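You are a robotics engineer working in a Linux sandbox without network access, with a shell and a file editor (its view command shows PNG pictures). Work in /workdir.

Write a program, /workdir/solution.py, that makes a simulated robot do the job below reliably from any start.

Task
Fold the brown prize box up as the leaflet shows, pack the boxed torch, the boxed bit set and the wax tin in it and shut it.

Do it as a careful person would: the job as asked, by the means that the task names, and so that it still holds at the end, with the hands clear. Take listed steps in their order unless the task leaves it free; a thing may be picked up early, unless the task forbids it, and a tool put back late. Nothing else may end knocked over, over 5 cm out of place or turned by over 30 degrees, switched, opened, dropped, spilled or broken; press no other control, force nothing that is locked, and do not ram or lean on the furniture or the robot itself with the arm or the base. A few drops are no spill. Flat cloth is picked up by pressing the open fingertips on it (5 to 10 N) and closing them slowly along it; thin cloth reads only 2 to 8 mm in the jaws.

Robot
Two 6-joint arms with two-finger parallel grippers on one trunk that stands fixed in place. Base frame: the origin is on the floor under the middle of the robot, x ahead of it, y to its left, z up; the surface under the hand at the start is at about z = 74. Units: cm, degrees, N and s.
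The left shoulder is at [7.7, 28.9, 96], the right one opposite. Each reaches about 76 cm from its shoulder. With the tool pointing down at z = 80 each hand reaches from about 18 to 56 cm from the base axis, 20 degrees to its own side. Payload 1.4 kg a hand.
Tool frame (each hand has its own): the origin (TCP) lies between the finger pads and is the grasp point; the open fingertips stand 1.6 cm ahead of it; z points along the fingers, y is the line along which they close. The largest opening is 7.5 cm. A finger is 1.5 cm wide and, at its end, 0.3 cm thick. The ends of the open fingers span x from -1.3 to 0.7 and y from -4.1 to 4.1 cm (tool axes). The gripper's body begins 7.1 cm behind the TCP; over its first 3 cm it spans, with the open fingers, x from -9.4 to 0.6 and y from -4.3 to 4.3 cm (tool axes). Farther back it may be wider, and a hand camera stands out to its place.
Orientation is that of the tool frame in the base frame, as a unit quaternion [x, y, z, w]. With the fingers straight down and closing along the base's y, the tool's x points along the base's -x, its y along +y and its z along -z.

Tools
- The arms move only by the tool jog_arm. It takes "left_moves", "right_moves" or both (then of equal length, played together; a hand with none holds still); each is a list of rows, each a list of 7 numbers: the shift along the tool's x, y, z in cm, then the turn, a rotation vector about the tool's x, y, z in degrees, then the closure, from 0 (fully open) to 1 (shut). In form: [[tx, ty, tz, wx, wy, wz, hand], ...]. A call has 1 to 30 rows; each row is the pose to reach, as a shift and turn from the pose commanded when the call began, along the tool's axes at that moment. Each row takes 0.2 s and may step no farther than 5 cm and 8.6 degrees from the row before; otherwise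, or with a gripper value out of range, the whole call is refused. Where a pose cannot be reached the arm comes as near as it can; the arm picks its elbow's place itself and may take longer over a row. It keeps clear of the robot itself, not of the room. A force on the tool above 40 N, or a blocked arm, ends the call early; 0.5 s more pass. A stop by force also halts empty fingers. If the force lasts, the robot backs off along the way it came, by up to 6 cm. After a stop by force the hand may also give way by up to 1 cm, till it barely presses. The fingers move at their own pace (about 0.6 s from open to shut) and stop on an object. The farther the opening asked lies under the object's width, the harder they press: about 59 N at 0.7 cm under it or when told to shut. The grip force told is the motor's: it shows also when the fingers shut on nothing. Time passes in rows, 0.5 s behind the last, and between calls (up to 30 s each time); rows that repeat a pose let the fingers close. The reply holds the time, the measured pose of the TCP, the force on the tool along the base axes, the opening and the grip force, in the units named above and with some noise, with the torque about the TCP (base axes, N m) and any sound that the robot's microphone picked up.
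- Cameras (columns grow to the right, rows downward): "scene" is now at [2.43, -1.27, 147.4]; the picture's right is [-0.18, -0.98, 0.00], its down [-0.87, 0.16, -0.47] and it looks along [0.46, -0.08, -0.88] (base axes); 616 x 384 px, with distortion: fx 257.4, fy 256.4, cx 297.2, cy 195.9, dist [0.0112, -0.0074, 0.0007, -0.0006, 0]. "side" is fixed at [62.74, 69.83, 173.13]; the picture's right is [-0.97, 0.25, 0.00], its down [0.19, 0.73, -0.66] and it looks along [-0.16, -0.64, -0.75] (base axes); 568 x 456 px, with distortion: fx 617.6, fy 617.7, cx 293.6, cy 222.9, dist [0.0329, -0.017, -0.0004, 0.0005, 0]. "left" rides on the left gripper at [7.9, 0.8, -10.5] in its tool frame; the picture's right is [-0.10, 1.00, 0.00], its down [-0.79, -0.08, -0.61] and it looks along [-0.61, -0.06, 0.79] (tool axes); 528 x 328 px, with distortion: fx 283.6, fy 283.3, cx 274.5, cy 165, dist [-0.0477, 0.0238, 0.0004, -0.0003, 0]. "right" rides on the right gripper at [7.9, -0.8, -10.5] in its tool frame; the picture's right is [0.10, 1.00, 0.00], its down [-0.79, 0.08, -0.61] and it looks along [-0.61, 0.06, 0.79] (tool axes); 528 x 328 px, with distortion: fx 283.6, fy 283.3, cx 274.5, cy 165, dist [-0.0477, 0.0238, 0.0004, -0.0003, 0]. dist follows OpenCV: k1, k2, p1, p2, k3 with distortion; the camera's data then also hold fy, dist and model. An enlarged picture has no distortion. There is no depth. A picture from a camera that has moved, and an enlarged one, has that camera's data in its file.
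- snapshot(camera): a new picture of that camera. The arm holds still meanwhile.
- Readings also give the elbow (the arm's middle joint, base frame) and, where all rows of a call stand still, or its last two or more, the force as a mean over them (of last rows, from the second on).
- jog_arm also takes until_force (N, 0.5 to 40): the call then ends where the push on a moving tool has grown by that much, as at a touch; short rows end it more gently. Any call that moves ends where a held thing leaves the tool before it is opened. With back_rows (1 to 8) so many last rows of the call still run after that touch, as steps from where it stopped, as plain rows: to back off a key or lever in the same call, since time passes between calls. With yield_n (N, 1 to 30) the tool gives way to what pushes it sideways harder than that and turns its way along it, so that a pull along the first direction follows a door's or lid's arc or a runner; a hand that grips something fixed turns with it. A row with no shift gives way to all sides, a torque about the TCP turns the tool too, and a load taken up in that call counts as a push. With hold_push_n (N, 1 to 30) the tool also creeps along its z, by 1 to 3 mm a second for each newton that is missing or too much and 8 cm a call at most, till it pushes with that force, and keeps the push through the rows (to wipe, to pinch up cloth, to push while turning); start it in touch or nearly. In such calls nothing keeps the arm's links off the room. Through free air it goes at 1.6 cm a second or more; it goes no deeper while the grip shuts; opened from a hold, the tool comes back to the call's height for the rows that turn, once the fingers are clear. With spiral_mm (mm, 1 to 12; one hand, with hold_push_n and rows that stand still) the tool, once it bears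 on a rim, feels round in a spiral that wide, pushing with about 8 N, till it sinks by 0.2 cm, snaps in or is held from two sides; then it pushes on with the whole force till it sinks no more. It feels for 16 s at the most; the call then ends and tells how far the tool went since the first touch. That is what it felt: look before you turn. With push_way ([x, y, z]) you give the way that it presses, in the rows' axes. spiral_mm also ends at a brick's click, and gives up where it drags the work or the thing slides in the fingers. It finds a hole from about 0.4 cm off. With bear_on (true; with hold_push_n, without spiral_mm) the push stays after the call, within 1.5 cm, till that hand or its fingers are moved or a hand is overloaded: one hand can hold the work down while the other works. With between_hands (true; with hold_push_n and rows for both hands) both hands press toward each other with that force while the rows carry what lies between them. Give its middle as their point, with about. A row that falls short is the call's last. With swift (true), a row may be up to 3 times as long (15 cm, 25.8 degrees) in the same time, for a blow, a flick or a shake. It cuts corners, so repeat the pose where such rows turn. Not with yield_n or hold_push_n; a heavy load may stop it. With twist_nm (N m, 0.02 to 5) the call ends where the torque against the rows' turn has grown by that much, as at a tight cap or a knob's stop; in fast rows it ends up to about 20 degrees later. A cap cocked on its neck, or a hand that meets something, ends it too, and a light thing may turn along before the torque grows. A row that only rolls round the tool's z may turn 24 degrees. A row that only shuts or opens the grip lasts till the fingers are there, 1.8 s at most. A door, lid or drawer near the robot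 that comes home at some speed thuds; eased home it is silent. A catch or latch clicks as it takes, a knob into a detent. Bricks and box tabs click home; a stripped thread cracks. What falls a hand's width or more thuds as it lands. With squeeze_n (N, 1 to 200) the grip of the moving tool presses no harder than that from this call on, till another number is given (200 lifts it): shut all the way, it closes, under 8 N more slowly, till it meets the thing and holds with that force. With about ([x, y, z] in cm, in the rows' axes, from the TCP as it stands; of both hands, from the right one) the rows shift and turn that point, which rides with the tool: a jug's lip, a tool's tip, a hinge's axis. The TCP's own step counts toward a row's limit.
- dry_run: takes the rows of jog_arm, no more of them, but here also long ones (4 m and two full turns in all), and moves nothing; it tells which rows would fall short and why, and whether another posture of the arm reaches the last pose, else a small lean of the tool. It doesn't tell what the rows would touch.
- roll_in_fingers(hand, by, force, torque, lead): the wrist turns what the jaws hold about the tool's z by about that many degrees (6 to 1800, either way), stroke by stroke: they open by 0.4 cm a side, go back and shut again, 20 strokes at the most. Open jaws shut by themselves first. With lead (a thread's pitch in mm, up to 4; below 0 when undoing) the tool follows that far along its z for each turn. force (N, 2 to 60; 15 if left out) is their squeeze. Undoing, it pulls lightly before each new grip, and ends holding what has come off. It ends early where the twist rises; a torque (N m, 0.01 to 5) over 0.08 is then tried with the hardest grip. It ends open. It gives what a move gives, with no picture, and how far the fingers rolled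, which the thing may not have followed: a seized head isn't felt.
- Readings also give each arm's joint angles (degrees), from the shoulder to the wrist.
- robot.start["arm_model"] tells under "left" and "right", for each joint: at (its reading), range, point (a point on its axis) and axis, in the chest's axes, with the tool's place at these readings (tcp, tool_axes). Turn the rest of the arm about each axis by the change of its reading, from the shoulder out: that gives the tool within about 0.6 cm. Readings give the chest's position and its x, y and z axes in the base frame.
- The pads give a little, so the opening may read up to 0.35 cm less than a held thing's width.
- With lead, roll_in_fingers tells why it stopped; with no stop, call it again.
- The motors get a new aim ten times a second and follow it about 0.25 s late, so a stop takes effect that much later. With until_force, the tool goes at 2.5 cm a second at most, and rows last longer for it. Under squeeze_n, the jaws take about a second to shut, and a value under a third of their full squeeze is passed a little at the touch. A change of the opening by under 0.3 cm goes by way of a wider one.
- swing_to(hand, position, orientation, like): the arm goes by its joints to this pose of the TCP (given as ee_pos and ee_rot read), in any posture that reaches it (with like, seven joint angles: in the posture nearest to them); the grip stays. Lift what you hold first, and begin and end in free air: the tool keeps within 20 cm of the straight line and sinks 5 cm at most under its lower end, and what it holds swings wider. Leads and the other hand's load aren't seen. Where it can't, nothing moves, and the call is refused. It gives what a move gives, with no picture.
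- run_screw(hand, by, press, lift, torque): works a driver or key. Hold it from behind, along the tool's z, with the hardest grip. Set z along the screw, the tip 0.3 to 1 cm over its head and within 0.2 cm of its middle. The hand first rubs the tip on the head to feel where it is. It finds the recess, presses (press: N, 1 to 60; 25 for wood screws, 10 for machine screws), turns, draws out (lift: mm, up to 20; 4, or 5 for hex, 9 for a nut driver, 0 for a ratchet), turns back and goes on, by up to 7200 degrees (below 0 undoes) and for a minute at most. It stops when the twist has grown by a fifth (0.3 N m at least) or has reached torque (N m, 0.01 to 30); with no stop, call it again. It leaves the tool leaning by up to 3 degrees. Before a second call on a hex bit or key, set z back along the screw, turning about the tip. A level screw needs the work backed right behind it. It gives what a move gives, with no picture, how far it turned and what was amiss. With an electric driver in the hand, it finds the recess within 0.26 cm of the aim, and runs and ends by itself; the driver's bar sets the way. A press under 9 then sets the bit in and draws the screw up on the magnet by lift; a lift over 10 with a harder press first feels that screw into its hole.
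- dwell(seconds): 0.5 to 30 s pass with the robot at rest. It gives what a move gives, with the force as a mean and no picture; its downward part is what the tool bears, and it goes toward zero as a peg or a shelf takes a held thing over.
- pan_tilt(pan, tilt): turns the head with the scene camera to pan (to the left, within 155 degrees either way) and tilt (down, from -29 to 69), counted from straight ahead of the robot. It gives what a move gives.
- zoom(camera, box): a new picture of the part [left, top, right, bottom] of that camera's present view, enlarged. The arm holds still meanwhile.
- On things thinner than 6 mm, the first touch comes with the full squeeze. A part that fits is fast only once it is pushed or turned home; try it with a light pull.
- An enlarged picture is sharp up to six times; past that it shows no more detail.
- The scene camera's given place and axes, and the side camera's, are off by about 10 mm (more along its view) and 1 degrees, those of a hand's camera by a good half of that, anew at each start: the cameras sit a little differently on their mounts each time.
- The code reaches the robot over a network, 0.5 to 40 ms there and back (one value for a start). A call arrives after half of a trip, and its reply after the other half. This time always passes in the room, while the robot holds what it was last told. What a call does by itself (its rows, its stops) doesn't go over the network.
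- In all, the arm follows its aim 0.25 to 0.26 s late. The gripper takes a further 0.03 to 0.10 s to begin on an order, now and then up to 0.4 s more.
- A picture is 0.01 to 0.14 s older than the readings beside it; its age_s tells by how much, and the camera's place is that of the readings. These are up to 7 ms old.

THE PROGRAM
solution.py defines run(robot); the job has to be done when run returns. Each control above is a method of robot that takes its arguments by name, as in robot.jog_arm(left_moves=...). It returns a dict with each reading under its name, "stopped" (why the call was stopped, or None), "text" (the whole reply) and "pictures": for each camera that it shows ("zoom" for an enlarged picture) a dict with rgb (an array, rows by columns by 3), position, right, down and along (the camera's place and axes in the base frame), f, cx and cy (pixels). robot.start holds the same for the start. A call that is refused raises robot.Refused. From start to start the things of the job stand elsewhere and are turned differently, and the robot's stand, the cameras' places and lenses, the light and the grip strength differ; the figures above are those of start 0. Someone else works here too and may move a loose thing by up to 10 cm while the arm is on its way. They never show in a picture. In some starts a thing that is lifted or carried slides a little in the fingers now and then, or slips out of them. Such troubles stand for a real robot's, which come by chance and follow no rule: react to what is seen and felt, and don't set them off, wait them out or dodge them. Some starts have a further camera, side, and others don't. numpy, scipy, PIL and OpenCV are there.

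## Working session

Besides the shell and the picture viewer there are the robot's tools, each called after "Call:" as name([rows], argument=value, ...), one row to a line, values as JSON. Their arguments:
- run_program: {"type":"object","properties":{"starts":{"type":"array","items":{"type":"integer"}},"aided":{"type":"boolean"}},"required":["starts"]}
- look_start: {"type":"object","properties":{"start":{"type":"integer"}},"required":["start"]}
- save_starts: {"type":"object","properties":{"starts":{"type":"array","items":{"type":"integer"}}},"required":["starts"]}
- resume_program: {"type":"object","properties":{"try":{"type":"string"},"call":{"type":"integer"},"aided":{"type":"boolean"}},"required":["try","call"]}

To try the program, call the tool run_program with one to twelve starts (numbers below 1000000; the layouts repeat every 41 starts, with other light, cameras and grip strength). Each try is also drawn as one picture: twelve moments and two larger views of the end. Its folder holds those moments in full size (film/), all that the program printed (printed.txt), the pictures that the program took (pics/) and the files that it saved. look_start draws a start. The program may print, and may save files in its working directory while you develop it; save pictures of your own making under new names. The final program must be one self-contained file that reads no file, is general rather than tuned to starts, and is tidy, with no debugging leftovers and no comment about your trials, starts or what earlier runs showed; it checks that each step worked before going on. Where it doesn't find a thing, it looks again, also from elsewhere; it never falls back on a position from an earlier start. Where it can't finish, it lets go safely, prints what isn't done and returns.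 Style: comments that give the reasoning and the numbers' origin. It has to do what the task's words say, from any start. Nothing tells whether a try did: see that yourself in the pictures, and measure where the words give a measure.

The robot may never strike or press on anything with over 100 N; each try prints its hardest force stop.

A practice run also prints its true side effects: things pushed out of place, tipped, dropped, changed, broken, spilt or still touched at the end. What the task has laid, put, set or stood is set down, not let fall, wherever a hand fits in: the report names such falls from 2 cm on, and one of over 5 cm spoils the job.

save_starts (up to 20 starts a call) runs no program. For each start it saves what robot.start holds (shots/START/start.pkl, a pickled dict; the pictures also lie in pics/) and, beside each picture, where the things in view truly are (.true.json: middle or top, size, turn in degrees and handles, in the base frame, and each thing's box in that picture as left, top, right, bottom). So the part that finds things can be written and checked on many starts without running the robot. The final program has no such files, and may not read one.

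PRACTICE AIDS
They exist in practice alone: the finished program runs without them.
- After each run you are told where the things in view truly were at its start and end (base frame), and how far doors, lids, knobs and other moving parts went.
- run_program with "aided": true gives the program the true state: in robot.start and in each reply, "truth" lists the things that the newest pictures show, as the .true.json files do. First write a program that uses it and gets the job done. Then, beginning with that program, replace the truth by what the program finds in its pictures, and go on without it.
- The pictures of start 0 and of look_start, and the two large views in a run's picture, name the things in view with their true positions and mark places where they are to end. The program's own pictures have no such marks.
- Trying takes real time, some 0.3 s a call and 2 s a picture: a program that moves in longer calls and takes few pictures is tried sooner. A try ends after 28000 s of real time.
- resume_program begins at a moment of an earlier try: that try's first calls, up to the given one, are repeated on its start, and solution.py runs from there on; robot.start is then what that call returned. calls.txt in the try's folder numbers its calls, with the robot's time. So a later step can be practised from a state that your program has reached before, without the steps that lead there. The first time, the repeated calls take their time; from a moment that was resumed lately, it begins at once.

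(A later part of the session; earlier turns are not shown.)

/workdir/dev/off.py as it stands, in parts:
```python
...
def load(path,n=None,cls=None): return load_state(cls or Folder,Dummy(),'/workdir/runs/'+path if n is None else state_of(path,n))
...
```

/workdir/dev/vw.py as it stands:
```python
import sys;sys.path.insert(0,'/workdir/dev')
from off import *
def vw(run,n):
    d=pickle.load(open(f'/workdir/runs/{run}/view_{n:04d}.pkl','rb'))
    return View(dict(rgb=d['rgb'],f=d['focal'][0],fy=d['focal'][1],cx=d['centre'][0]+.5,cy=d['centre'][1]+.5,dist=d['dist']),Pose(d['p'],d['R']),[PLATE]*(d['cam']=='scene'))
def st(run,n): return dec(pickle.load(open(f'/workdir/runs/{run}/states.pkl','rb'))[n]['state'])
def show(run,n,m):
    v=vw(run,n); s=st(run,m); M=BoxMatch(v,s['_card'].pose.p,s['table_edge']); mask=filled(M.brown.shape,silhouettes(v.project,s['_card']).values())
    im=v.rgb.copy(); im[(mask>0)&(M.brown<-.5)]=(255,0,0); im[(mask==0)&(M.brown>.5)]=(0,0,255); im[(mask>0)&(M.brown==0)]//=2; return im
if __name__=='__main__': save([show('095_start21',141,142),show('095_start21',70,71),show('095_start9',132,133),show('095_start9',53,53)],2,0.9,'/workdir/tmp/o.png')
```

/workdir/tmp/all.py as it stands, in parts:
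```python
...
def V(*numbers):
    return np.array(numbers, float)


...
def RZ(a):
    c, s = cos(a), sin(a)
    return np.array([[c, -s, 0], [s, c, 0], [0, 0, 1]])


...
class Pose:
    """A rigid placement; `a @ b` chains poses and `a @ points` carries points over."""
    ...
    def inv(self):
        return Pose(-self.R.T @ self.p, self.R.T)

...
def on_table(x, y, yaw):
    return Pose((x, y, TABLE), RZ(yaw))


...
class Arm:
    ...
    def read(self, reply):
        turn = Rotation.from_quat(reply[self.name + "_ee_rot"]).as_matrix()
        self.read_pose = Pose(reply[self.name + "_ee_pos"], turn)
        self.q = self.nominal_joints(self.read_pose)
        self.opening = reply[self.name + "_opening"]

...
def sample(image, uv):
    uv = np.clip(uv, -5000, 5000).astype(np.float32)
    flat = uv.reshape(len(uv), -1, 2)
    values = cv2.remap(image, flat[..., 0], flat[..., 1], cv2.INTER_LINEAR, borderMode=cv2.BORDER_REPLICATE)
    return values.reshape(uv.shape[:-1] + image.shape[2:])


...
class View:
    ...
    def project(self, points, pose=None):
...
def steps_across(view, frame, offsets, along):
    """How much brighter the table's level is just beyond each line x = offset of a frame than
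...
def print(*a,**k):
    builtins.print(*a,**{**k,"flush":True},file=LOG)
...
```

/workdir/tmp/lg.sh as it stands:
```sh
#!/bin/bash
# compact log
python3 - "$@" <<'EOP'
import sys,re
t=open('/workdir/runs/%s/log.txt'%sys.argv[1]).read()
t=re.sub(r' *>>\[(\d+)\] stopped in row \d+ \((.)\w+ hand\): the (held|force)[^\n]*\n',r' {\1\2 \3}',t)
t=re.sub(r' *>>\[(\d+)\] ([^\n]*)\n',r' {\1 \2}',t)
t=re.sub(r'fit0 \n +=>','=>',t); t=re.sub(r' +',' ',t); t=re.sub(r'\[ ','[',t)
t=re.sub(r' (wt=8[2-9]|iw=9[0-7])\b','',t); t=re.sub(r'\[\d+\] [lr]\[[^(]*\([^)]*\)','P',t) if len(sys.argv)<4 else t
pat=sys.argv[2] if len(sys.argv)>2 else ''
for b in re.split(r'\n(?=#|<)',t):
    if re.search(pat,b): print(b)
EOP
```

```bash
cd /workdir; bash tmp/lg.sh 098_start46 '' full | cut -c1-600; echo; bash tmp/lg.sh 098_start65 'pack|fetch' full | cut -c1-500
```

```text
look (44.5,-17.5,-2.8) leaf (63.4,2.3,33.2) edge (24.5,-29.6,31.2) -33 36
cal left 134/0.5 162/0.7 169/0.5 101/0.4 113/0.6 162/0.7 95/0.8 110/0.4 88/0.6 71/1.2 116/0.5 [0.2 0. 1.1 3.9 0.6 -0.8 1.9 0.4 -0.4]
fit49 fit49 
 => [40 60s] (44.4,-17.6,-2.7) T (44.4,-17.6,-2.7) 
cal right 130/1.1 99/0.4 84/0.4 154/0.4 90/0.6 121/0.8 139/0.6 70/0.8 82/0.3 126/0.5 105/0.6 70/1.1 [-0.6 -0.3 1.5 4.7 1.2 -0.1 2.7 0.8 -0.4]
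fit49 fit50 
 => [70 115s] (44.4,-17.6,-2.8) T (44.4,-17.6,-2.7) 
room [63.44 2.26 74. ] 33.24095258569008 [24.49 -29.64 74. ] 31.24095258569008 -32.90897399697147 36.223654564913375
<0.82 r[-9 0]z[-1 0]> #71 move to (36.5,-14.5,-8.0) <0.94 l[-4 3]z[0 3] r[0 -19]z[0 0]> fit90 fit94 
 => [83 136s] (34.0,-14.4,3.1) bw=3 fs=20 T (37.9,-14.9,-6.2) bw=-0 fs=0 
#83 lift near side TROUBLE NoRoom no hand can get there
[84] (39.4,-16.2,-10.1) bw=-0 fs=0
fit93 fit95 
 => [89 140s] (32.5,-13.3,8.6) bw=6 T (37.9,-14.9,-6.2) bw=-0 fs=0 
<0.82 r[-9 0]z[-1 0]> #90 move to (36.5,-14.5,-8.0) <1.00 l[0 3]z[0 0] r[0 -19]z[0 0]> fit110 fit100 
 => [102 160s] (34.4,-15.4,-4.4) T (39.7,-16.9,-16.9) bw=-0 fs=0 
#102 lift near side <0.43 r[-9 0]z[0 3]> {108 heard: thud, thud}| sq:-1/5.4 9:-1/3.3 | sq:-1/4.7 9:-1/3.2 | sq:-1/4.6 9:-1/3.2 | sq:-1/5.3 9:-1/3.2 | sq:-1/4.7 9:-1/3.3 fit17 

#36 fetch <0.70 r[-4 37]z[3 -4]> gain2.0 TROUBLE Moved the box has been moved
[40] r[-3.9 37.1 7.1]e[0.1 0.4 0.4]o6.4 (41.2,-23.9,-4.0) 
fit2 
 => [45 76s] (43.0,-27.1,-4.4) T (43.0,-27.1,-4.4) 
#45 fetch <0.70 r[-4 37]z[3 -4]> grip 4.14 [-0. 0.1] [53] r[17.1 -21.2 8. ]e[-0.2 -0.4 -0.1]o4.1 (41.2,-23.9,-4.0) 
=> [58 105s] (43.1,-27.1,-4.5) T (43.0,-27.1,-4.4) 
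#58 fetch <0.70 r[1 28]z[-3 -4]> grip 4.53 [0.2 0.1] [66] r[13.5 -29.9 8.2]e[-0.4 0.1 0. ]o4.5 (41.2,-23.9,-4.0) 
=> [71 131s] (43.0,-27.1,-4.5) T (43.0,-27.1,-4.4) 
#71 fetch <1.00 r[0 -6]z[0 0]> => [80 146s] (42.4,-13.2,-7.8) T (42.5,-13.1,-7.8) 
look (41.0,-13.5,-7.6) leaf (65.7,-3.1,-1.6) edge (27.6,-13.4,-0.6) -59 30
cal left 154/0.4 76/0.4 123/0.3 144/0.4 148/0.5 148/0.5 103/0.5 68/0.4 101/0.4 132/0.5 139/0.3 [-0.8 0. 1.7 -1.4 1.9 -1.7 0.9 -3.9 -0.1]
=> [114 204s] (41.0,-13.6,-7.8) T (41.0,-13.6,-7.8) 
cal right 95/0.6 53/0.2 170/0.5 87/0.4 90/0.3 134/0.4 105/0.4 96/0.3 156/0.3 89/0.5 113/0.6 [-0.6 0.2 1.4 -1.3 0.2 2.2 0.4 -3.3 0. ]
=> [141 261s] (41.0,-13.6,-7.7) T (41.0,-13.6,-7.8) 
room [65.67 -3.15 74. ] -1.5906522473977198 [27.6 -13.36 74. ] -0.5906522473977198 -59.2062234548731 30.282830464483695
#528 pack boxed torch <0.70 l[31 11]z[-4 3]> grip 3.15 [-0.3 0. ] [536] l[0.4 -4.6 8.4]e[-0.4 0.4 -0.1]o3.1 (34.8,-3.1,10.9) bw=44 l=5
=> [541 1091s] (35.3,-6.6,10.4) T (35.4,-6.7,10.5) bw=44 l=5 [0.9 -4.7] [13.4 -46.7] [7.9 -54.2]
#541 pack boxed bit set <0.68 r[13 -46]z[0 3]> grip 0.0 [-0.1 -0.1] TROUBLE Trouble the fingers missed the boxed bit set
[548] r[14.2 -46. 1.8]e[0.9 -0.4 1.1]o0.0 (34.8,-3.1,11.0) bw=44 l=5
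=> [553 1108s] (35.3,-6.6,10.6) T (35.4,-6.7,10.5) bw=44 l=5 [0.9 -4.7] [16.9 -49.6] [7.7 -54.2]
#553 pack boxed bit set <0.06 r[17 -48]z[-2 2]> grip 4.34 [-0.1 -0.1] [561] r[-6.3 -49. 8.2]e[0.1 0.2 -0.3]o4.3 (34.8,-3.1,11.0) bw=44 l=5
=> [566 1137s] (35.3,-6.6,10.4) T (35.4,-6.7,10.5) bw=44 l=5 [0.9 -4.7] [-5.2 -49. ] [7.9 -54.2]
#566 pack boxed bit set <0.92 r[-7 -49]z[0 0]> grip 4.18 [-0.1 0.1] [574] r[-7.3 -39.5 7.8]e[0.1 0.3 -0.1]o4.2 (34.8,-3.1,11.0) bw=44 l=5
=> [579 1161s] (35.3,-6.6,10.4) T (35.4,-6.7,10.4) bw=44 l=5 [0.9 -4.7] [-6.5 -38.3] [7.8 -54.1]
```

```bash
cd /workdir && for s in 45 49 54 55 57 61 64; do echo == $s; bash tmp/lg.sh 098_start$s '(lift|bend) near side' | grep -v '^$' | cut -c1-330; done
```

```text
== 45
#74 lift near side <0.80 r[-9 0]z[-1 0]> | sq:1/6.5 9:21/6.4 | sq:7/6.4 15:35/6.1 | sq:15/6.7 16:31/5.3 => [100 179s] (40.0,-9.0,-2.0) ns=13 T (40.0,-9.0,-2.3) ns=15 
#100 lift near side <0.74 r[-9 0]z[-1 0]> | sq:15/6.8 16:46/6.3 => [114 203s] (39.9,-9.0,-2.0) ns=21 T (39.9,-9.0,-2.1) 
#114 bend near side <0.36 r[-10 0]z[-2 -5]> {119r held}0.47:64e-0.0,-0.0 0.2:136e0.5,-0.1 => [128 233s] (40.0,-8.8,-2.7) ns=78 T (40.0,-8.8,-2.8) 
== 49
#75 lift near side <0.80 r[-9 0]z[-1 0]> | sq:0/7.1 9:21/6.8 | sq:8/6.8 15:37/6.4 | sq:20/6.4 16:47/5.5 fit1 
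 => [102 183s] (40.6,-8.7,1.6) ns=21 T (40.6,-8.7,1.4) 
#102 bend near side <0.32 r[-10 0]z[-3 -3]> 0.21:72e0.3,0.3 0.19:127e0.9,0.3 => [113 210s] (40.8,-8.6,0.7) ns=74 T (40.8,-8.6,0.5) 
#113 bend near side <0.72 l[-11 0]z[-3 -1] r[5 -18]z[0 0]> held:138,e0.3,0.4 => [124 238s] (40.7,-8.6,0.7) ns=83 T (40.8,-8.6,0.4) ns=81 
== 54
#74 lift near side <0.78 r[-9 0]z[-1 0]> | sq:0/6.7 9:19/6.3 | sq:5/6.4 15:33/6.1 | sq:14/6.3 16:41/5.6 => [100 179s] (47.4,-10.5,-7.1) ns=19 T (47.6,-10.5,-7.3) 
#100 bend near side <0.08 r[-10 0]z[-2 -5]> 0.19:70e0.4,0.2 0.18:126e1.0,0.3 => [111 207s] (47.7,-10.3,-7.4) ns=74 nW=3 T (47.9,-10.3,-7.8) ns=72 nW=0 
#121 bend near side <0.77 l[-11 0]z[-3 1] r[5 -18]z[0 0]> held:138,e0.3,0.5 => [132 253s] (42.3,-11.3,-6.1) ns=82 T (42.5,-11.3,-6.5) ns=81 nW=0 
== 55
#64 lift near side <0.80 r[-9 0]z[-1 0]> | sq:0/6.8 9:18/6.5 | sq:5/6.4 15:33/6.1 | sq:15/6.0 16:42/5.7 => [90 166s] (37.5,-7.5,-4.4) ns=18 T (37.6,-7.5,-4.6) 
#90 bend near side <0.32 r[-10 0]z[-2 -5]> 0.0:19e-1.1,-0.8 0.0:19e0.7,-1.6 => [101 193s] (39.4,-8.4,-7.6) T (39.4,-8.4,-7.8) 
#101 bend near side <0.07 r[-10 0]z[-2 -5]> 0.21:72e0.1,0.1 0.18:132e0.6,0.1 => [112 220s] (39.3,-8.3,-8.8) ns=77 nbe=3 T (39.4,-8.3,-8.9) nbe=0 
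== 57
#74 lift near side <0.81 r[-9 0]z[-1 0]> | sq:0/6.4 9:19/6.3 | sq:5/6.5 15:34/6.2 | sq:14/6.7 16:41/5.6 => [100 179s] (37.8,-9.9,-0.7) ns=18 T (37.9,-9.9,-0.9) 
#100 bend near side <0.31 r[-10 0]z[-2 -5]> {105r force} {108r force}TROUBLE Trouble a move was stopped (stopped in row 8 (right hand): the force on the tool passed its limit at 40 N (the readings are from
P 
=> [116 201s] (37.8,-9.9,-0.7) T (37.9,-9.9,-0.9) 
#116 bend near side <0.20 r[-10 2]z[-3 0]> 0.2:72e0.1,0.1 0.18:124e0.4,0.1 => [127 227s] (38.0,-9.6,-1.3) ns=72 T (38.0,-9.7,-1.5) 
#153 bend near side <0.66 l[-12 0]z[-1 3] r[-5 -18]z[0 0]> held:136,e-0.3,0.1 => [164 303s] (35.9,-9.6,0.4) ns=80 T (35.9,-9.7,0.4) 
== 61
#74 lift near side <0.77 r[-9 0]z[-1 0]> | sq:0/6.5 9:19/6.4 | sq:6/6.1 15:32/5.8 | sq:13/6.4 16:40/5.9 => [102 176s] (48.9,-9.0,-9.5) ns=17 T (48.9,-9.0,-9.5) 
#112 bend near side <0.10 r[-10 0]z[-2 -5]> 0.21:72e0.1,-0.0 0.21:128e0.6,-0.0 => [123 221s] (48.1,-10.1,-8.0) ns=74 T (48.2,-10.1,-8.2) 
#133 bend near side <0.75 l[-11 0]z[-5 -3] r[5 -18]z[0 0]> held:137,e0.3,0.4 => [144 269s] (42.5,-10.0,-6.3) ns=84 T (42.7,-10.0,-6.8) fw=0 ns=80 fs=0 
== 64
#65 lift near side <0.81 r[-9 0]z[-1 0]> | sq:0/6.7 9:19/6.3 | sq:5/6.5 15:33/6.2 | sq:14/6.3 16:41/5.9 => [93 165s] (36.5,-6.6,1.5) ns=18 T (36.7,-6.5,1.4) 
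#93 bend near side <0.27 r[-10 0]z[-3 -3]> 0.22:72e-0.1,-0.0 0.22:129e0.4,0.1 => [104 192s] (36.6,-6.6,1.2) ns=74 T (36.7,-6.5,1.1) 
#104 bend near side <0.75 l[-11 0]z[-1 3] r[5 -18]z[0 0]> held:136,e-0.2,0.1 => [115 219s] (36.6,-6.6,1.3) ns=81 T (36.7,-6.5,1.1) 
```

```bash
cd /workdir && ls runs/098_start46 | head -50 | tr '\n' ' '; head -3 runs/097_start46/log.txt | cut -c1-200; grep -h room runs/*_start5/log.txt runs/*_start46/log.txt; for s in 45 47 49 54 55 57 60 61 64 65 68; do bash tmp/lg.sh 098_start$s "lift far side" | grep '^#' | sed 's/#[0-9]* lift [a-z]* [a-z]* //; s/=> \[[^)]*)/=>/;s/ T ([^)]*)/ T/; s/<[0-9.]* \(.\)[^>]*>/\1/' | cut -c1-170; done; python - <<'E'
import sys;sys.path.insert(0,'/workdir/dev')
from vw import *
ns=sorted(int(f[-8:-4]) for f in glob.glob('runs/098_start46/view_*.pkl'))
builtins.print(ns)
E
```

```text
calls.txt film film.png index.pkl log.txt peek_0084.png pics printed.txt solution.py states.pkl view_0003.pkl view_0005.pkl view_0006.pkl view_0007.pkl view_0009.pkl view_0011.pkl view_0013.pkl view_0015.pkl view_0017.pkl view_0019.pkl view_0021.pkl view_0024.pkl view_0026.pkl view_0028.pkl view_0030.pkl view_0032.pkl view_0036.pkl view_0038.pkl view_0039.pkl view_0040.pkl view_0042.pkl view_0044.pkl view_0046.pkl view_0048.pkl view_0050.pkl view_0052.pkl view_0054.pkl view_0056.pkl view_0058.pkl view_0060.pkl view_0062.pkl view_0064.pkl view_0066.pkl view_0068.pkl view_0069.pkl view_0070.pkl view_0074.pkl view_0079.pkl view_0081.pkl view_0082.pkl look (44.5,-17.5,-2.8)  leaf (63.2,2.9,9.2)  edge (31.9,-17.6,0.2)  -35 41
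cal left 137/0.5 162/0.6 168/0.4 58/6.3 103/0.3 112/0.5 160/0.6 95/0.9 111/0.5 89/0.6 72/0.9 115/0.4 [ 0.2 -0.1  1.2  3.7  0.6 -0.8  1.9  0.4 -0.3]
fit2 
room [66.46 19.55 74.  ] 1.4577956706663369 [ 33.8  -16.88  74.  ] -0.5422043293336631 -51.53949253151502 24.2151841383558
#207 bend far front ear  TROUBLE NoRoom the hands have no room to work together
#232 crease inner wall  TROUBLE NoRoom the hands have no room to work together
room [63.22  2.9  74.  ] 9.240676786714632 [ 31.9  -17.55  74.  ] 0.2406767867146318 -34.580056493193055 41.08075061450214
room [63.44  2.26 74.  ] 33.24095258569008 [ 24.49 -29.64  74.  ] 31.24095258569008 -32.90897399697147 36.223654564913375
r | sq:1/6.9 9:21/6.6 | sq:6/6.5 15:30/5.5 | sq:12/4.6 16:32/4.2 => fs=11 T 
r | sq:0/6.9 9:20/6.5 | sq:6/6.3 15:30/4.7 | sq:12/5.8 15:37/5.4 | sq:18/5.0 16:40/4.6 => fs=18 T 
r | sq:1/6.4 9:20/6.2 | sq:6/6.5 15:32/6.2 | sq:14/6.4 16:34/4.9 | sq:14/5.7 16:40/5.4 => fs=17 T ns=80 
r | sq:1/6.3 9:20/6.2 | sq:6/6.2 15:33/5.9 | sq:15/6.3 16:27/4.4 | sq:14/5.3 16:37/4.4 => fs=16 T ns=80 nW=0 
r | sq:0/6.4 9:20/6.3 | sq:7/5.7 15:32/5.4 | sq:13/6.0 16:38/5.5 => fs=13 T nbe=0 fs=18 
r | sq:1/6.7 9:20/6.6 | sq:6/6.6 15:34/5.9 | sq:12/4.8 16:33/4.3 => ns=70 fs=13 T 
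r | sq:1/6.7 9:20/6.5 | sq:6/6.7 15:34/6.3 | sq:15/6.4 16:15/3.4 | sq:15/5.7 16:32/4.2 | sq:15/4.6 16:36/4.2 => fs=12 T fs=16 
r | sq:0/6.9 9:20/6.7 | sq:6/6.5 15:33/6.2 => fs=16 T fw=0 ns=80 fs=13 
r | sq:1/6.5 9:19/6.4 | sq:6/6.4 15:29/5.2 | sq:12/5.3 15:36/4.8 | sq:15/5.4 16:39/4.8 => fs=14 T fs=18 
r | sq:1/6.7 9:20/6.5 | sq:6/6.5 15:34/6.0 | sq:14/6.4 16:28/4.8 | sq:16/5.0 16:33/3.7 => fs=10 T fs=14 
r | sq:15/6.5 15:44/6.0 => fs=12 T fs=20 
r | sq:0/6.9 9:20/6.5 | sq:7/5.7 15:32/5.5 | sq:13/6.3 16:15/3.9 | sq:16/5.0 16:30/3.8 => fs=10 T fs=14 
[3, 5, 6, 7, 9, 11, 13, 15, 17, 19, 21, 24, 26, 28, 30, 32, 36, 38, 39, 40, 42, 44, 46, 48, 50, 52, 54, 56, 58, 60, 62, 64, 66, 68, 69, 70, 74, 79, 81, 82, 83, 85, 87, 88, 89, 93, 98, 100, 101, 102, 105, 134, 136, 138, 140, 142, 144, 146, 147, 148]
```

View /workdir/runs/098_start46/film.png

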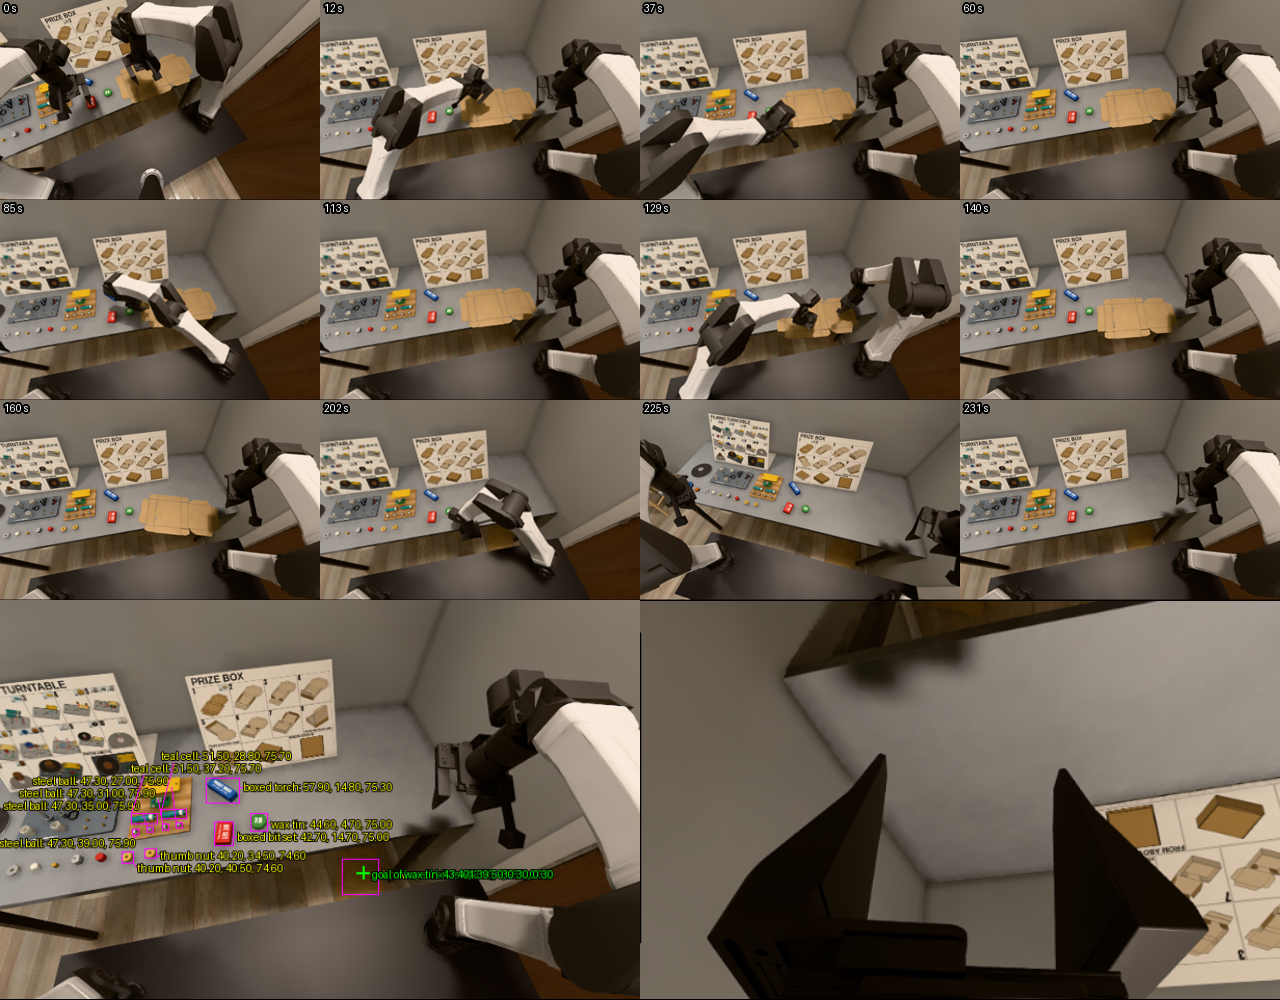

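```bash
cd /workdir && cat src/30_vision.py | sed -n '1,153p' | grep -v '^$' | sed -n '/^def find_leaflet\|^def find_table\|^def find_edge\|^def find_room\|^def find_clutter/,$p' | head -90; grep -n '^def \|^class \|    def ' src/30_vision.py src/35_track.py; sed -n '/def look_round/,/def calibrate/p' src/65_survey.py
```

```text
src/30_vision.py:16:def edge_points(polygons, height):
src/30_vision.py:29:def blank_edges():
src/30_vision.py:41:def camera_pose(picture):
src/30_vision.py:46:def sample(image, uv):
src/30_vision.py:53:def filled(shape, bodies):
src/30_vision.py:61:class View:
src/30_vision.py:64:    def __init__(self, picture, pose, blockers=()):
src/30_vision.py:82:    def card_evidence(self):
src/30_vision.py:90:    def project(self, points, pose=None):
src/30_vision.py:100:    def ground(self, uv, height):
src/30_vision.py:107:    def scale(self, place):
src/30_vision.py:111:    def holds(self, uv, border=4):
src/30_vision.py:114:    def card_edges(self, points, normals, reach, pose=None):
src/30_vision.py:136:    def locate(self, blank, spread, reaches):
src/30_vision.py:150:    def misfit(self, edges, pose):
src/35_track.py:11:def silhouettes(project, card):
src/35_track.py:17:def disc(width):
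src/35_track.py:21:def broad_area(mask, width, scale):
src/35_track.py:26:def evolve(score, x, spread, rounds=14):
src/35_track.py:36:class BoxMatch:
src/35_track.py:40:    def __init__(self, view, place, table_edge):
src/35_track.py:50:    def misfit(self, card):
src/35_track.py:58:    def score(self, card):
src/35_track.py:67:    def best(self, guesses):
src/35_track.py:76:        def score(card):
src/35_track.py:80:        def scan(card, name, angles):
src/35_track.py:83:        def polish(card, free, spread, rounds):
src/35_track.py:84:            def state(x):
src/35_track.py:89:        def rough(card):
src/35_track.py:106:def search_box(view, card, turns, reach):
src/35_track.py:109:    def onto_map(points):
src/35_track.py:127:def search_item(view, item, card, near):
src/35_track.py:147:        def overlap(x):
src/35_track.py:157:def steps_across(view, frame, offsets, along):
src/35_track.py:160:    def brightest(reach):
src/35_track.py:166:def search_leaflet(view, blank):
src/35_track.py:179:def search_table_edge(view, blank, leaflet):
    def look_round(self):
        """Find the blank and calibrate the head camera on it, then find the things round it and the items."""
        self.run({hand: self.through(hand, [arm.parked], FULL_OPENING) for hand, arm in self.arms.items()})
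        self.head_fix = Pose()
        blank = self.find_box([Card(on_table(40, 0, 0))], range(-180, 180, 4), 80)
        self.pan = atan2(*blank.p[1::-1]) / 2
        self.face(self.pan)
        view = self.head_view(Card(blank).corners, 6)
        fix = view.locate(blank, (2, 2), (24, 12, 6, 3, 3))[0] @ view.pose.inv()
        # All is measured against the blank from here on. The search gave its turn only roughly.
        untwist = Pose(blank.p, RZ(-fix.yaw)) @ Pose(-blank.p)
        self.card, self.head_fix = Card(untwist @ blank), untwist @ fix
        wide = self.head_view()
        self.leaflet = search_leaflet(wide, self.card.pose)
        self.table_edge = search_table_edge(wide, self.card.pose, self.leaflet)
        # Toward the right, only the room round the parked arm and the blank is known to be free.
        span = self.along_table(self.card.corners)
        self.wall, self.clutter = min(self.along_table(self.arms["right"].foot) - 17, span.min() - 5), span.max()
        self.items = [item.at(self.card.pose) for item in ITEMS]
        self.find_items(wide)
        for arm in self.arms.values():          # at a table that stands askew, a parked hand must not shade the box
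            arm.parked[0] = arm.side * (PARKED_TURN + max(arm.side * self.table_edge.yaw, 0))

    def calibration_tour(self, arm, count):
        """Postures over the blank that show it well and differ as much as possible."""
        lens, blank, options = self.lenses[arm.name], self.card.pose, []
        for a in self.chance.uniform(-1, 1, (4000, 6)):
            place = blank @ (V(0, -3, 13) + a[:3] * V(12, 20, 5))
            bearing = atan2(*(arm.foot - place)[1::-1])
            q = arm.joints_for(Pose(place, RZ(bearing) @ RX(40 * a[3]) @ tool(110 * a[4], 20 + 35 * a[5])))
            if joint_margin(q) < 8 or q[2] < 45:          # how far the arm may stretch is not known yet
                continue
            uv = lens.project(blank @ BLANK_POINTS, arm.true_camera(q, arm.errors))
            seen = lens.holds(uv, 25) & (uv[:, 1] < 0.62 * lens.rgb.shape[0])        # the fingers fill the rest
            if min((abs(BLANK_NORMALS[seen, :2]) > 0.7).sum(0)) < 30:
                continue
            balls = arm_balls(arm, q, FULL_OPENING)
            if min(self.room_gap(balls), cart_gap(arm, q, FULL_OPENING) + 4, (balls[:, 2] - balls[:, 3]).min() - TABLE) > 5.5:
                options.append(q)
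        if len(options) < count:
            raise Trouble("the blank is out of the %s hand's reach" % arm.name)
        options = np.array(options)
        scaled = options / options.std(0)
        chosen = [np.linalg.norm(scaled - scaled.mean(0), axis=1).argmin()]
        while len(chosen) < count:
            chosen.append(cdist(scaled, scaled[chosen]).min(1).argmax())
        tour = [chosen.pop(0)]
        while chosen:
            tour.append(min(chosen, key=lambda k: abs(options[k] - options[tour[-1]]).max()))
            chosen.remove(tour[-1])
        return options[tour]

    def calibrate(self, arm):
```

```bash
cd /workdir && sed -n '36,66p;155,190p' src/35_track.py; sed -n '61,112p' src/30_vision.py; grep -l 'search_leaflet' dev/*.py tmp/*.py; grep -H '^look' runs/09[5-8]*/log.txt runs/08[3-8]*/log.txt | sed 's/runs.0//;s/.log.txt:look//;s/  */ /g' | awk '{print $1,$4,$6}' | sed 's/([0-9.-]*,[0-9.-]*,/(/' | tr '\n' ';'
```

```text
class BoxMatch:
    """Tells how well a state of the box explains a picture: its silhouette should cover what is
    brown and nothing grey, and its raised edges should lie where corrugation shows."""

    def __init__(self, view, place, table_edge):
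        self.view, self.scale = view, view.scale(place)
        self.brown = view.card_evidence()
        beyond = view.project(table_edge @ V((0.3, -50, 0), (0.3, 50, 0), (-25, 50, 0), (-25, -50, 0)))
        self.brown[filled(self.brown.shape, [beyond]) > 0] = 0           # the room's floor is as brown as the card
        light = np.log(view.smooth[..., 0] + 25)
        speckle = np.sqrt(np.maximum(cv2.cornerMinEigenVal(light, 5), 0))       # straight edges don't count
        grain = np.median(speckle[::4, ::4])
        self.flutes = np.clip((speckle - 2 * grain) / 0.12, 0, 1) * (cv2.blur(self.brown, (5, 5)) > 0)

    def misfit(self, card):
        """The area of bare table inside this state's silhouette, and of card just outside it.
        Where packed things may show, any colour will do."""
        mask = filled(self.brown.shape, silhouettes(self.view.project, card).values())
        wrong = np.where(mask, -self.brown, self.brown * cv2.dilate(mask, disc(3 * self.scale))) > 0.5
        contents = filled(mask.shape, [self.view.project(card.pose @ V(*product(*zip(*ZONE), (0, 3))))])
        return broad_area(wrong & (contents == 0), 0.7, self.scale)

    def score(self, card):
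        """In square centimetres of picture explained."""
        bodies = silhouettes(self.view.project, card)
        mask, lines = filled(self.brown.shape, bodies.values()), np.zeros(self.brown.shape, np.uint8)
        for name, starts in FLUTED.items():
            middle = np.round(16 * bodies[name].reshape(2, -1, 2).mean(0)).astype(np.int32)
            cv2.polylines(lines, [middle[k:k + 2] for k in starts], False, 1, shift=4)
        return (np.vdot(self.brown, mask) / self.scale + 0.6 * np.vdot(self.flutes, lines)) / self.scale



def steps_across(view, frame, offsets, along):
    """How much brighter the table's level is just beyond each line x = offset of a frame than
    just before it, at these places along the line and in each colour. Thin dark lines don't count."""
    def brightest(reach):
        points = V(*product(offsets, along, [0]))[:, None] + np.outer(reach, V(1, 0, 0))
        return np.log(sample(view.smooth, view.project(frame @ points)).max(1) + 20)
    return (brightest((0.4, 0.8, 1.2)) - brightest((-0.4, -1.0, -1.6))).reshape(len(offsets), len(along), 3)


def search_leaflet(view, blank):
    """A frame at the left end of the foot of the white leaflet that stands behind the blank; x points into it."""
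    offsets, along, best = np.arange(13, 32, 0.4), np.arange(-20, 45), (-1, None)
    for turn in range(-40, 41, 2):
        frame = blank @ Pose((0, -6, 0), RZ(turn))
        scores = np.percentile(steps_across(view, frame, offsets, along[5:36:2]).min(2), 30, axis=1)
        if scores.max() > best[0]:
            best = scores.max(), frame @ Pose((offsets[scores.argmax()], 0, 0))
    step, foot = best
    shows = steps_across(view, foot, (-0.8, 0, 0.8), along).min(2).max(0) > step / 2
    return foot @ Pose((0, along[np.cumsum(shows - 0.5).argmax()] + 1, 0))


def search_table_edge(view, blank, leaflet):
    """A frame on the table's front edge, with x toward the blank: the nearest long line at which the
    blue-grey top begins."""
    offsets, along = np.arange(-5, -35, -0.4), np.arange(-30, 56, 2)
    frames = [on_table(*blank.p[:2], leaflet.yaw + turn) for turn in range(-10, 11)]
    scores = V(*[np.clip(steps_across(view, frame, offsets, along)[..., 2], -0.25, 0.25).mean(1) for frame in frames])
    turn, offset = np.unravel_index((scores * 0.97 ** -offsets).argmax(), scores.shape)
    return frames[turn] @ Pose((offsets[offset], 0, 0))
class View:
    """A picture with its lens, the best known pose of its camera, and the corners of things that block the view."""

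    def __init__(self, picture, pose, blockers=()):
        self.rgb, self.pose = picture["rgb"], pose
        self.focal = V(picture["f"], picture.get("fy", picture["f"]))
        self.centre = V(picture["cx"], picture["cy"]) - 0.5      # given from the first pixel's corner
        self.dist = V(*picture.get("dist", [0] * 5))
        self.smooth = cv2.GaussianBlur(self.rgb.astype(np.float32), (0, 0), 0.7)
        # The table and walls are grey, which tells the camera's colour cast. Red less blue
        # is then near zero on table, shadows and the black hands alike, and high on card.
        pixels = cv2.blur(self.smooth, (5, 5))[::3, ::3].reshape(-1, 3)
        pixels = pixels[(pixels.min(1) > 45) & (pixels.max(1) < 250)]
        ratio = pixels[:, 0] / pixels[:, 2]
        ratio = ratio[(ratio > 0.55) & (ratio < 1.8)]
        self.cast = np.percentile(ratio, 25) if len(ratio) > 50 else 1.2
        self.brown = self.smooth[..., 0] - np.float32(self.cast) * self.smooth[..., 2]
        self.blocked = filled(self.brown.shape, map(self.project, blockers))
        dark = (cv2.blur(self.rgb, (5, 5)).max(2) < 32) | self.blocked
        self.hidden = cv2.dilate(cv2.morphologyEx(dark, cv2.MORPH_OPEN, np.ones((7, 7))), np.ones((11, 11)))

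    def card_evidence(self):
        """1 where the picture is brown and -1 where it is grey; 0 where it is dark, blocked or of another colour."""
        red, green, blue = np.moveaxis(self.smooth, -1, 0)
        share = self.brown / (red + 5)
        vivid = (green < 0.5 * red / np.sqrt(self.cast)) | (share < -0.5) | (green > 1.4 * red / np.sqrt(self.cast))
        telling = np.clip((red - 15) / 30, 0, 1) * ~vivid * (self.blocked == 0)
        return (np.clip((share - 0.27) / 0.12, -1, 1) * telling).astype(np.float32)

    def project(self, points, pose=None):
        d = (pose or self.pose).inv() @ points
        x, y = np.moveaxis(d[..., :2] / np.maximum(d[..., 2:], 1e-3), -1, 0)
        k1, k2, p1, p2, k3 = self.dist
        r = np.minimum(x * x + y * y, 2.5)          # the lens formula folds back far outside the picture
        gain = 1 + r * (k1 + r * (k2 + r * k3))
        bent = np.stack([x * gain + 2 * p1 * x * y + p2 * (r + 2 * x * x),
                         y * gain + 2 * p2 * x * y + p1 * (r + 2 * y * y)], -1)
        return self.centre + self.focal * bent

    def ground(self, uv, height):
        """Where the rays through these pixels meet the level `height`."""
        flat = ((np.array(uv, float) - self.centre) / self.focal).reshape(-1, 1, 2)
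        flat = cv2.undistortPoints(flat, np.eye(3), self.dist)[:, 0]
        rays = np.c_[flat, np.ones(len(flat))] @ self.pose.R.T
        return self.pose.p + rays * (height - self.pose.p[2]) / rays[:, 2:]

    def scale(self, place):
        """Pixels per centimetre at a place."""
        return self.focal[0] / max((self.pose.inv() @ place)[2], 8)

    def holds(self, uv, border=4):
        return ((uv > border) & (uv < V(*self.rgb.shape[1::-1]) - 1 - border)).all(-1)
dev/t3.py
tmp/all.py
95_start21 (-42.3) (18.1,-24.7,-41.3);95_start21 (-41.9) (27.3,-11.3,-44.9);95_start9 (-50.8) (18.3,-23.4,-44.8);95_start9 (-50.4) (30.5,-10.9,-45.4);96_start11 (-6.4) (27.2,-12.4,-0.4);96_start17 (1.3) (26.3,-7.3,1.3);96_start21 (-42.3) (17.6,-24.7,-41.3);96_start21 (-41.6) (28.5,-9.7,-44.6);96_start29 (-5.0) (32.0,-20.2,-1.0);96_start50 (-51.2) (16.4,-23.3,-45.2);96_start50 (-51.8) (31.2,-9.3,-44.8);96_start62 (-42.5) (19.6,-23.5,-43.5);96_start62 (-43.9) (30.3,-10.5,-45.9);96_start63 (-1.5) (30.3,-11.2,0.5);96_start69 (5.1) (36.8,-13.3,-0.9);96_start70 (-3.5) (33.9,-18.6,0.5);96_start9 (-50.8) (18.3,-23.4,-44.8);96_start9 (-48.8) (31.2,-10.3,-44.8);97_start103 (-43.5) (19.3,-23.3,-46.5);97_start103 (-42.8) (30.9,-10.4,-46.8);97_start111 (-3.9) (32.9,-19.0,0.1);97_start43 (-0.4) (19.2,-7.7,0.6);97_start44 (-4.1) (28.4,-8.7,-1.1);97_start46 (9.2) (31.9,-17.6,0.2);97_start48 (2.3) (26.1,-7.8,-0.7);97_start53 (-0.1) (26.8,-20.5,-0.1);97_start59 (-3.3) (28.2,-16.7,-1.3);97_start65 (-2.3) (29.2,-26.9,-0.3);97_start65 (-1.8) (28.0,-13.3,-0.8);97_start66 (22.9) (31.8,-24.6,12.9);97_start67 (1.8) (20.1,-10.5,-0.2);97_start91 (-50.8) (18.0,-22.6,-44.8);97_start91 (-52.3) (32.5,-7.9,-45.3);98_start45 (-4.2) (25.8,-5.0,-0.2);98_start46 (33.2) (24.5,-29.6,31.2);98_start47 (-0.9) (25.9,-7.0,-1.9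);98_start49 (3.1) (27.0,-1.6,-1.9);98_start54 (1.6) (33.4,-11.6,-1.4);98_start55 (-2.4) (23.7,-7.2,-1.4);98_start57 (-5.7) (22.0,-10.8,-0.7);98_start60 (3.2) (23.2,-17.6,-1.8);98_start61 (-6.9) (34.1,-3.5,0.1);98_start64 (-4.5) (21.1,-6.4,-0.5);98_start65 (-2.3) (29.2,-26.9,-0.3);98_start65 (-1.6) (27.6,-13.4,-0.6);98_start68 (-0.5) (22.2,-13.3,-0.5);
```

```bash
cd /workdir && cat > tmp/wide.py <<'E'
import sys;sys.path.insert(0,'/workdir/dev')
from vw import *
def cases():
    seen=set(); out=[]
    for f in sorted(glob.glob('/workdir/runs/0[6-9]*/log.txt')+glob.glob('/workdir/runs/1*/log.txt'),reverse=True):
        run=f.split('/')[3]; s=int(run.split('start')[1].split('_')[0]); t=open(f).read()
        looks=re.findall(r'look \(([^)]*)\)',t)
        if s in seen or not looks: continue
        seen.add(s); wides=[]
        calls=open(f'/workdir/runs/{run}/calls.txt').read().split('\n')
        ns=sorted(int(x[-8:-4]) for x in glob.glob(f'/workdir/runs/{run}/view_*.pkl'))
        prev=None
        for n in ns[:45]:
            d=pickle.load(open(f'/workdir/runs/{run}/view_{n:04d}.pkl','rb'))
            kind='w' if d['cam']=='scene' and d['focal'][0]<290 else 'z' if d['cam']=='scene' else 'h'
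            if kind=='w' and prev and prev[0]=='z' and prev[1]==n-1 and prev[2]=='w' and prev[3]==n-3: wides.append(n)
            prev=(kind,n,prev and prev[0],prev and prev[1])
        for n,l in zip(wides,looks): out.append((run,n,s,on_table(*map(float,l.split(',')))))
    return out
if __name__=='__main__':
    C=cases(); pickle.dump([(r,n,s,b.p[0],b.p[1],b.yaw) for r,n,s,b in C],open('/workdir/tmp/wide.pkl','wb')); builtins.print(len(C))
    for run,n,s,blank in C:
        view=vw(run,n)
        offsets, along = np.arange(-5, -35, -0.4), np.arange(-30, 56, 2)
        turns=np.arange(-40,41)
        frames = [blank@Pose(R=RZ(t)) for t in turns]
        sc = V(*[np.clip(steps_across(view, frame, offsets, along)[..., 2], -0.25, 0.25).mean(1) for frame in frames])*0.97**-offsets
        true=-45 if s%41 in (9,21) else 0
        good=abs(blank.yaw+turns-true)<3.5; bad=abs(blank.yaw+turns-true)>6
        t,o=np.unravel_index(sc.argmax(),sc.shape)
        builtins.print('%d/%d:%.0f,%.0f m%.2f'%(s,n,frames[t].yaw,(frames[t]@V(offsets[o],0,0))[0],sc[bad].max()/sc[good].max()),end='  ')
E
time OMP_NUM_THREADS=1 timeout 500 python tmp/wide.py
```

```text
3
67/103:-0,20 m0.21  43/104:1,19 m0.28  69/93:-1,37 m0.32  
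real	0m7.319s
user	0m1.666s
sys	0m0.718s
```

```bash
cd /workdir && head -9 runs/098_start46/calls.txt | cut -c1-90; grep -n 'pan_tilt' runs/098_start65/calls.txt | cut -c1-60 | head -8; python - <<'E'
import pickle
for n in (3,5,6,7):
    d=pickle.load(open(f'/workdir/runs/098_start46/view_{n:04d}.pkl','rb')); print(n,d['cam'],d['focal'])
E
```

```text
1 2.2 s jog_arm
2 3.3 s pan_tilt
3 3.3 s snapshot
4 4.8 s pan_tilt
5 4.8 s snapshot
6 4.9 s zoom
7 4.9 s snapshot
8 11.7 s jog_arm
9 11.7 s snapshot
2:2 3.4 s pan_tilt
4:4 4.9 s pan_tilt
82:82 148.9 s pan_tilt
84:84 150.4 s pan_tilt
3 scene [263.3 262.2]
5 scene [263.3 262.2]
6 scene [888. 888.]
7 scene [263.3 262.2]
```

```bash
cd /workdir && python - <<'E'
s=open('tmp/wide.py').read()
a=s.index("        ns=sorted"); b=s.index("        for n,l in zip")
s=s[:a]+"""        k=[c.split()[-1] for c in calls if c.strip()]
        wides=[i+1 for i in range(3,min(len(k),130)) if k[i-3:i+1]==['pan_tilt','snapshot','zoom','snapshot'] and glob.glob(f'/workdir/runs/{run}/view_{i+1:04d}.pkl')]
"""+s[b:]
open('tmp/wide.py','w').write(s)
E
time OMP_NUM_THREADS=1 timeout 500 python tmp/wide.py
```

```text
39
68/7:-0,22 m0.29  65/7:-0,29 m0.47  65/87:-1,28 m0.42  64/7:-0,21 m0.20  61/7:0,34 m0.26  60/7:-2,23 m0.56  57/7:-1,22 m0.23  55/7:-1,24 m0.16  54/7:-1,33 m0.30  49/7:-2,27 m0.37  47/7:-2,26 m0.35  46/7:0,32 m0.42  45/7:-0,26 m0.32  91/7:-45,18 m0.88  91/82:-45,33 m0.66  67/7:-0,20 m0.24  66/7:1,23 m0.46  59/7:-1,28 m0.33  53/7:-0,27 m0.49  48/7:-1,26 m0.28  44/7:-1,28 m0.35  43/7:1,19 m0.27  111/7:0,33 m0.33  103/7:-0,20 m1.20  103/39:-47,31 m0.76  9/7:-45,18 m0.75  9/81:-45,31 m0.73  70/7:0,34 m0.33  69/7:-1,37 m0.29  63/7:0,30 m0.32  62/7:1,20 m1.29  62/39:-46,31 m0.79  50/7:-45,16 m0.82  50/100:-45,31 m0.66  29/7:-1,32 m0.34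  21/17:1,18 m1.32  21/97:-45,29 m0.84  17/7:1,26 m0.21  11/7:-0,27 m0.32  
real	0m14.596s
user	0m13.996s
sys	0m0.081s
```

```bash
cd /workdir && cat > tmp/wide2.py <<'E'
import sys;sys.path.insert(0,'/workdir/dev')
from vw import *
C=pickle.load(open('/workdir/tmp/wide.pkl','rb'))
for run,n,s,x,y,yaw in sorted(C,key=lambda c:c[2]%41):
    blank=on_table(x,y,yaw); view=vw(run,n)
    offsets, along = np.arange(-5, -35, -0.4), np.arange(-30, 56, 2)
    turns=np.arange(-40,41)
    frames = [blank@Pose(R=RZ(t)) for t in turns]
    def score(frame):
        near=view.project(frame@V(*product(offsets-1.6,along,[0])))
        w=1-0.5*sample(view.blocked.astype(np.float32),near).reshape(len(offsets),-1)
        return (w*np.clip(steps_across(view, frame, offsets, along)[..., 2], -0.25, 0.25)).mean(1)
    sc = V(*map(score,frames))*0.97**-offsets
    true=-45 if s%41 in (9,21) else 0
    good=abs(blank.yaw+turns-true)<3.5; bad=abs(blank.yaw+turns-true)>6
    t,o=np.unravel_index(sc.argmax(),sc.shape)
    tb,ob=np.unravel_index((sc*bad[:,None]).argmax(),sc.shape)
    line='L%d %d/%d:%.0f,%.0f m%.2f(%.0f)'%(s%41,s,n,frames[t].yaw,(frames[t]@V(offsets[o],0,0))[0],sc[bad].max()/sc[good].max(),frames[tb].yaw)
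    edge=frames[t]@Pose((offsets[o],0,0))
    for nm,red in ('min',lambda a:a.min(2)),('g',lambda a:a[...,1]),('r',lambda a:a[...,0]):
        offs, al = np.arange(13, 32, 0.4), np.arange(-20, 45)
        fs=[on_table(*(blank@V(0,-6,0))[:2],edge.yaw+k) for k in range(-10,11,2)]
        S=V(*[np.percentile(red(steps_across(view, f, offs, al[5:36:2])), 30, axis=1) for f in fs])
        a,b=np.unravel_index(S.argmax(),S.shape); foot=fs[a]@Pose((offs[b],0,0))
        shows = red(steps_across(view, foot, (-0.8, 0, 0.8), al)).max(0) > S.max() / 2
        L=edge.inv()@foot @ Pose((0, al[np.cumsum(shows - 0.5).argmax()] + 1, 0))
        line+=' | %.0f,%.0f,%.0f s%.2f m%.1f'%(*L.p[:2],L.yaw,S.max(),S[:,abs(offs-offs[b])>2.5].max()/S.max())
    builtins.print(line)
E
time OMP_NUM_THREADS=1 timeout 500 python tmp/wide2.py
```

```text
L2 43/7:1,19 m0.40(-28) | 34,16,0 s0.29 m0.0 | 34,16,0 s0.35 m0.1 | 34,16,0 s0.37 m0.0
L3 44/7:-1,28 m0.35(-9) | 34,13,-2 s0.33 m0.0 | 34,13,-2 s0.37 m0.0 | 34,13,-2 s0.40 m0.0
L4 45/7:-0,26 m0.37(7) | 38,26,-4 s0.21 m0.0 | 38,26,-4 s0.26 m0.1 | 39,27,-6 s0.30 m0.1
L5 46/7:0,32 m0.42(7) | 32,36,2 s0.00 m-0.7 | 32,40,2 s0.01 m0.3 | 32,40,2 s0.00 m0.2
L6 47/7:-2,26 m0.35(-9) | 35,24,2 s0.28 m0.1 | 35,24,2 s0.35 m0.1 | 35,24,2 s0.38 m0.1
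L7 48/7:-1,26 m0.28(-9) | 35,21,2 s0.28 m0.1 | 35,21,2 s0.33 m0.1 | 35,21,2 s0.38 m0.0
L8 49/7:-2,27 m0.37(-9) | 36,29,4 s0.25 m-0.0 | 36,29,4 s0.30 m0.0 | 36,29,4 s0.31 m0.0
L9 91/7:-45,18 m0.70(-39) | 36,19,-6 s0.30 m0.0 | 36,19,-6 s0.32 m0.0 | 36,19,-6 s0.30 m0.1
L9 91/82:-45,33 m0.33(-0) | 36,-1,-8 s0.18 m0.0 | 36,-1,-8 s0.20 m0.0 | 36,-1,-8 s0.21 m0.0
L9 9/7:-45,18 m0.61(-39) | 35,19,-6 s0.28 m0.1 | 35,19,-6 s0.33 m0.1 | 35,19,-6 s0.30 m0.1
L9 9/81:-45,31 m0.38(-39) | 35,2,-4 s0.25 m0.0 | 35,2,-4 s0.30 m0.0 | 35,2,-4 s0.33 m0.0
L9 50/7:-45,16 m0.69(-38) | 35,19,-6 s0.22 m0.1 | 35,19,-6 s0.24 m0.1 | 35,19,-6 s0.24 m0.1
L9 50/100:-45,31 m0.34(-39) | 35,0,-8 s0.18 m0.0 | 35,0,-8 s0.21 m0.0 | 35,0,-8 s0.24 m0.0
L11 11/7:-0,27 m0.32(-7) | 36,27,-6 s0.25 m0.1 | 36,27,-6 s0.31 m0.1 | 36,27,-6 s0.35 m0.1
L12 53/7:-0,27 m0.49(7) | 36,23,-0 s0.32 m0.0 | 36,23,-0 s0.38 m0.0 | 36,23,-0 s0.41 m0.0
L13 54/7:-1,33 m0.30(-6) | 32,25,2 s0.30 m0.0 | 32,25,2 s0.33 m0.0 | 32,25,2 s0.35 m0.0
L14 55/7:-1,24 m0.17(-6) | 35,22,0 s0.28 m0.0 | 35,22,0 s0.34 m0.0 | 35,22,0 s0.39 m0.0
L16 57/7:-1,22 m0.20(-7) | 36,20,-6 s0.28 m0.1 | 36,20,-6 s0.31 m0.1 | 35,20,-4 s0.34 m0.1
L17 17/7:1,26 m0.22(6) | 33,16,0 s0.30 m0.0 | 33,16,0 s0.35 m0.0 | 33,16,0 s0.37 m0.0
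L18 59/7:-1,28 m0.33(7) | 35,19,-2 s0.28 m0.0 | 35,19,-2 s0.33 m0.1 | 35,19,-2 s0.37 m0.0
L19 60/7:-2,23 m0.49(-10) | 31,26,6 s0.27 m0.0 | 31,26,6 s0.31 m0.0 | 32,25,4 s0.33 m0.0
L20 61/7:0,34 m0.26(-8) | 37,23,-8 s0.27 m0.1 | 37,23,-8 s0.32 m0.1 | 37,23,-8 s0.35 m0.1
L21 103/7:-46,19 m0.99(-0) | 32,25,2 s0.30 m0.0 | 32,25,2 s0.35 m0.0 | 32,25,2 s0.38 m0.0
L21 103/39:-47,31 m0.65(-1) | 33,8,4 s0.26 m0.0 | 33,8,4 s0.31 m0.1 | 33,8,4 s0.34 m0.0
L21 62/7:1,22 m1.04(1) | 18,7,-0 s0.01 m-0.1 | 18,7,-0 s0.02 m-0.1 | 18,11,2 s0.02 m-0.0
L21 62/39:-45,31 m0.68(0) | 32,8,2 s0.29 m0.1 | 32,8,2 s0.30 m0.1 | 32,8,2 s0.34 m0.0
L21 21/17:-41,18 m0.67(-38) | 32,24,-2 s0.25 m0.0 | 32,24,-2 s0.29 m0.0 | 31,23,0 s0.32 m0.0
L21 21/97:-45,29 m0.43(0) | 33,7,2 s0.26 m0.1 | 32,7,2 s0.29 m0.1 | 32,7,2 s0.33 m0.1
L22 63/7:0,30 m0.32(6) | 37,23,-2 s0.21 m0.1 | 37,23,-2 s0.31 m0.0 | 38,22,-4 s0.27 m0.1
L23 64/7:-0,22 m0.19(42) | 33,17,-4 s0.28 m0.0 | 33,17,-4 s0.34 m0.1 | 33,17,-4 s0.38 m0.0
L24 65/7:-0,29 m0.47(7) | 38,25,-2 s0.30 m0.0 | 38,25,-2 s0.35 m0.0 | 38,25,-2 s0.41 m0.0
L24 65/87:-1,28 m0.42(-7) | 38,11,-0 s0.29 m-0.0 | 38,11,-2 s0.33 m0.0 | 37,11,-0 s0.37 m0.0
L25 66/7:1,23 m0.41(69) | 43,27,6 s0.00 m0.9 | 42,38,10 s0.01 m0.9 | 35,35,8 s0.01 m0.9
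L26 67/7:-0,20 m0.27(-39) | 31,18,2 s0.29 m0.1 | 31,18,2 s0.34 m0.2 | 31,18,2 s0.37 m0.1
L27 68/7:-0,22 m0.28(-7) | 37,25,-0 s0.29 m0.0 | 37,26,-0 s0.31 m0.1 | 37,28,-0 s0.30 m0.0
L28 69/7:-1,37 m0.29(-22) | 32,22,6 s0.27 m0.0 | 31,23,6 s0.33 m0.1 | 31,24,6 s0.36 m0.0
L29 111/7:0,33 m0.33(-46) | 37,17,-4 s0.30 m0.0 | 37,17,-4 s0.34 m0.0 | 37,17,-4 s0.36 m0.0
L29 70/7:0,34 m0.33(-45) | 37,17,-4 s0.29 m0.0 | 37,17,-4 s0.33 m0.1 | 37,17,-4 s0.37 m0.1
L29 29/7:-1,32 m0.34(-7) | 38,17,-4 s0.30 m0.0 | 38,17,-4 s0.34 m0.1 | 38,17,-4 s0.36 m0.0
real	0m18.711s
user	0m18.411s
sys	0m0.089s
```

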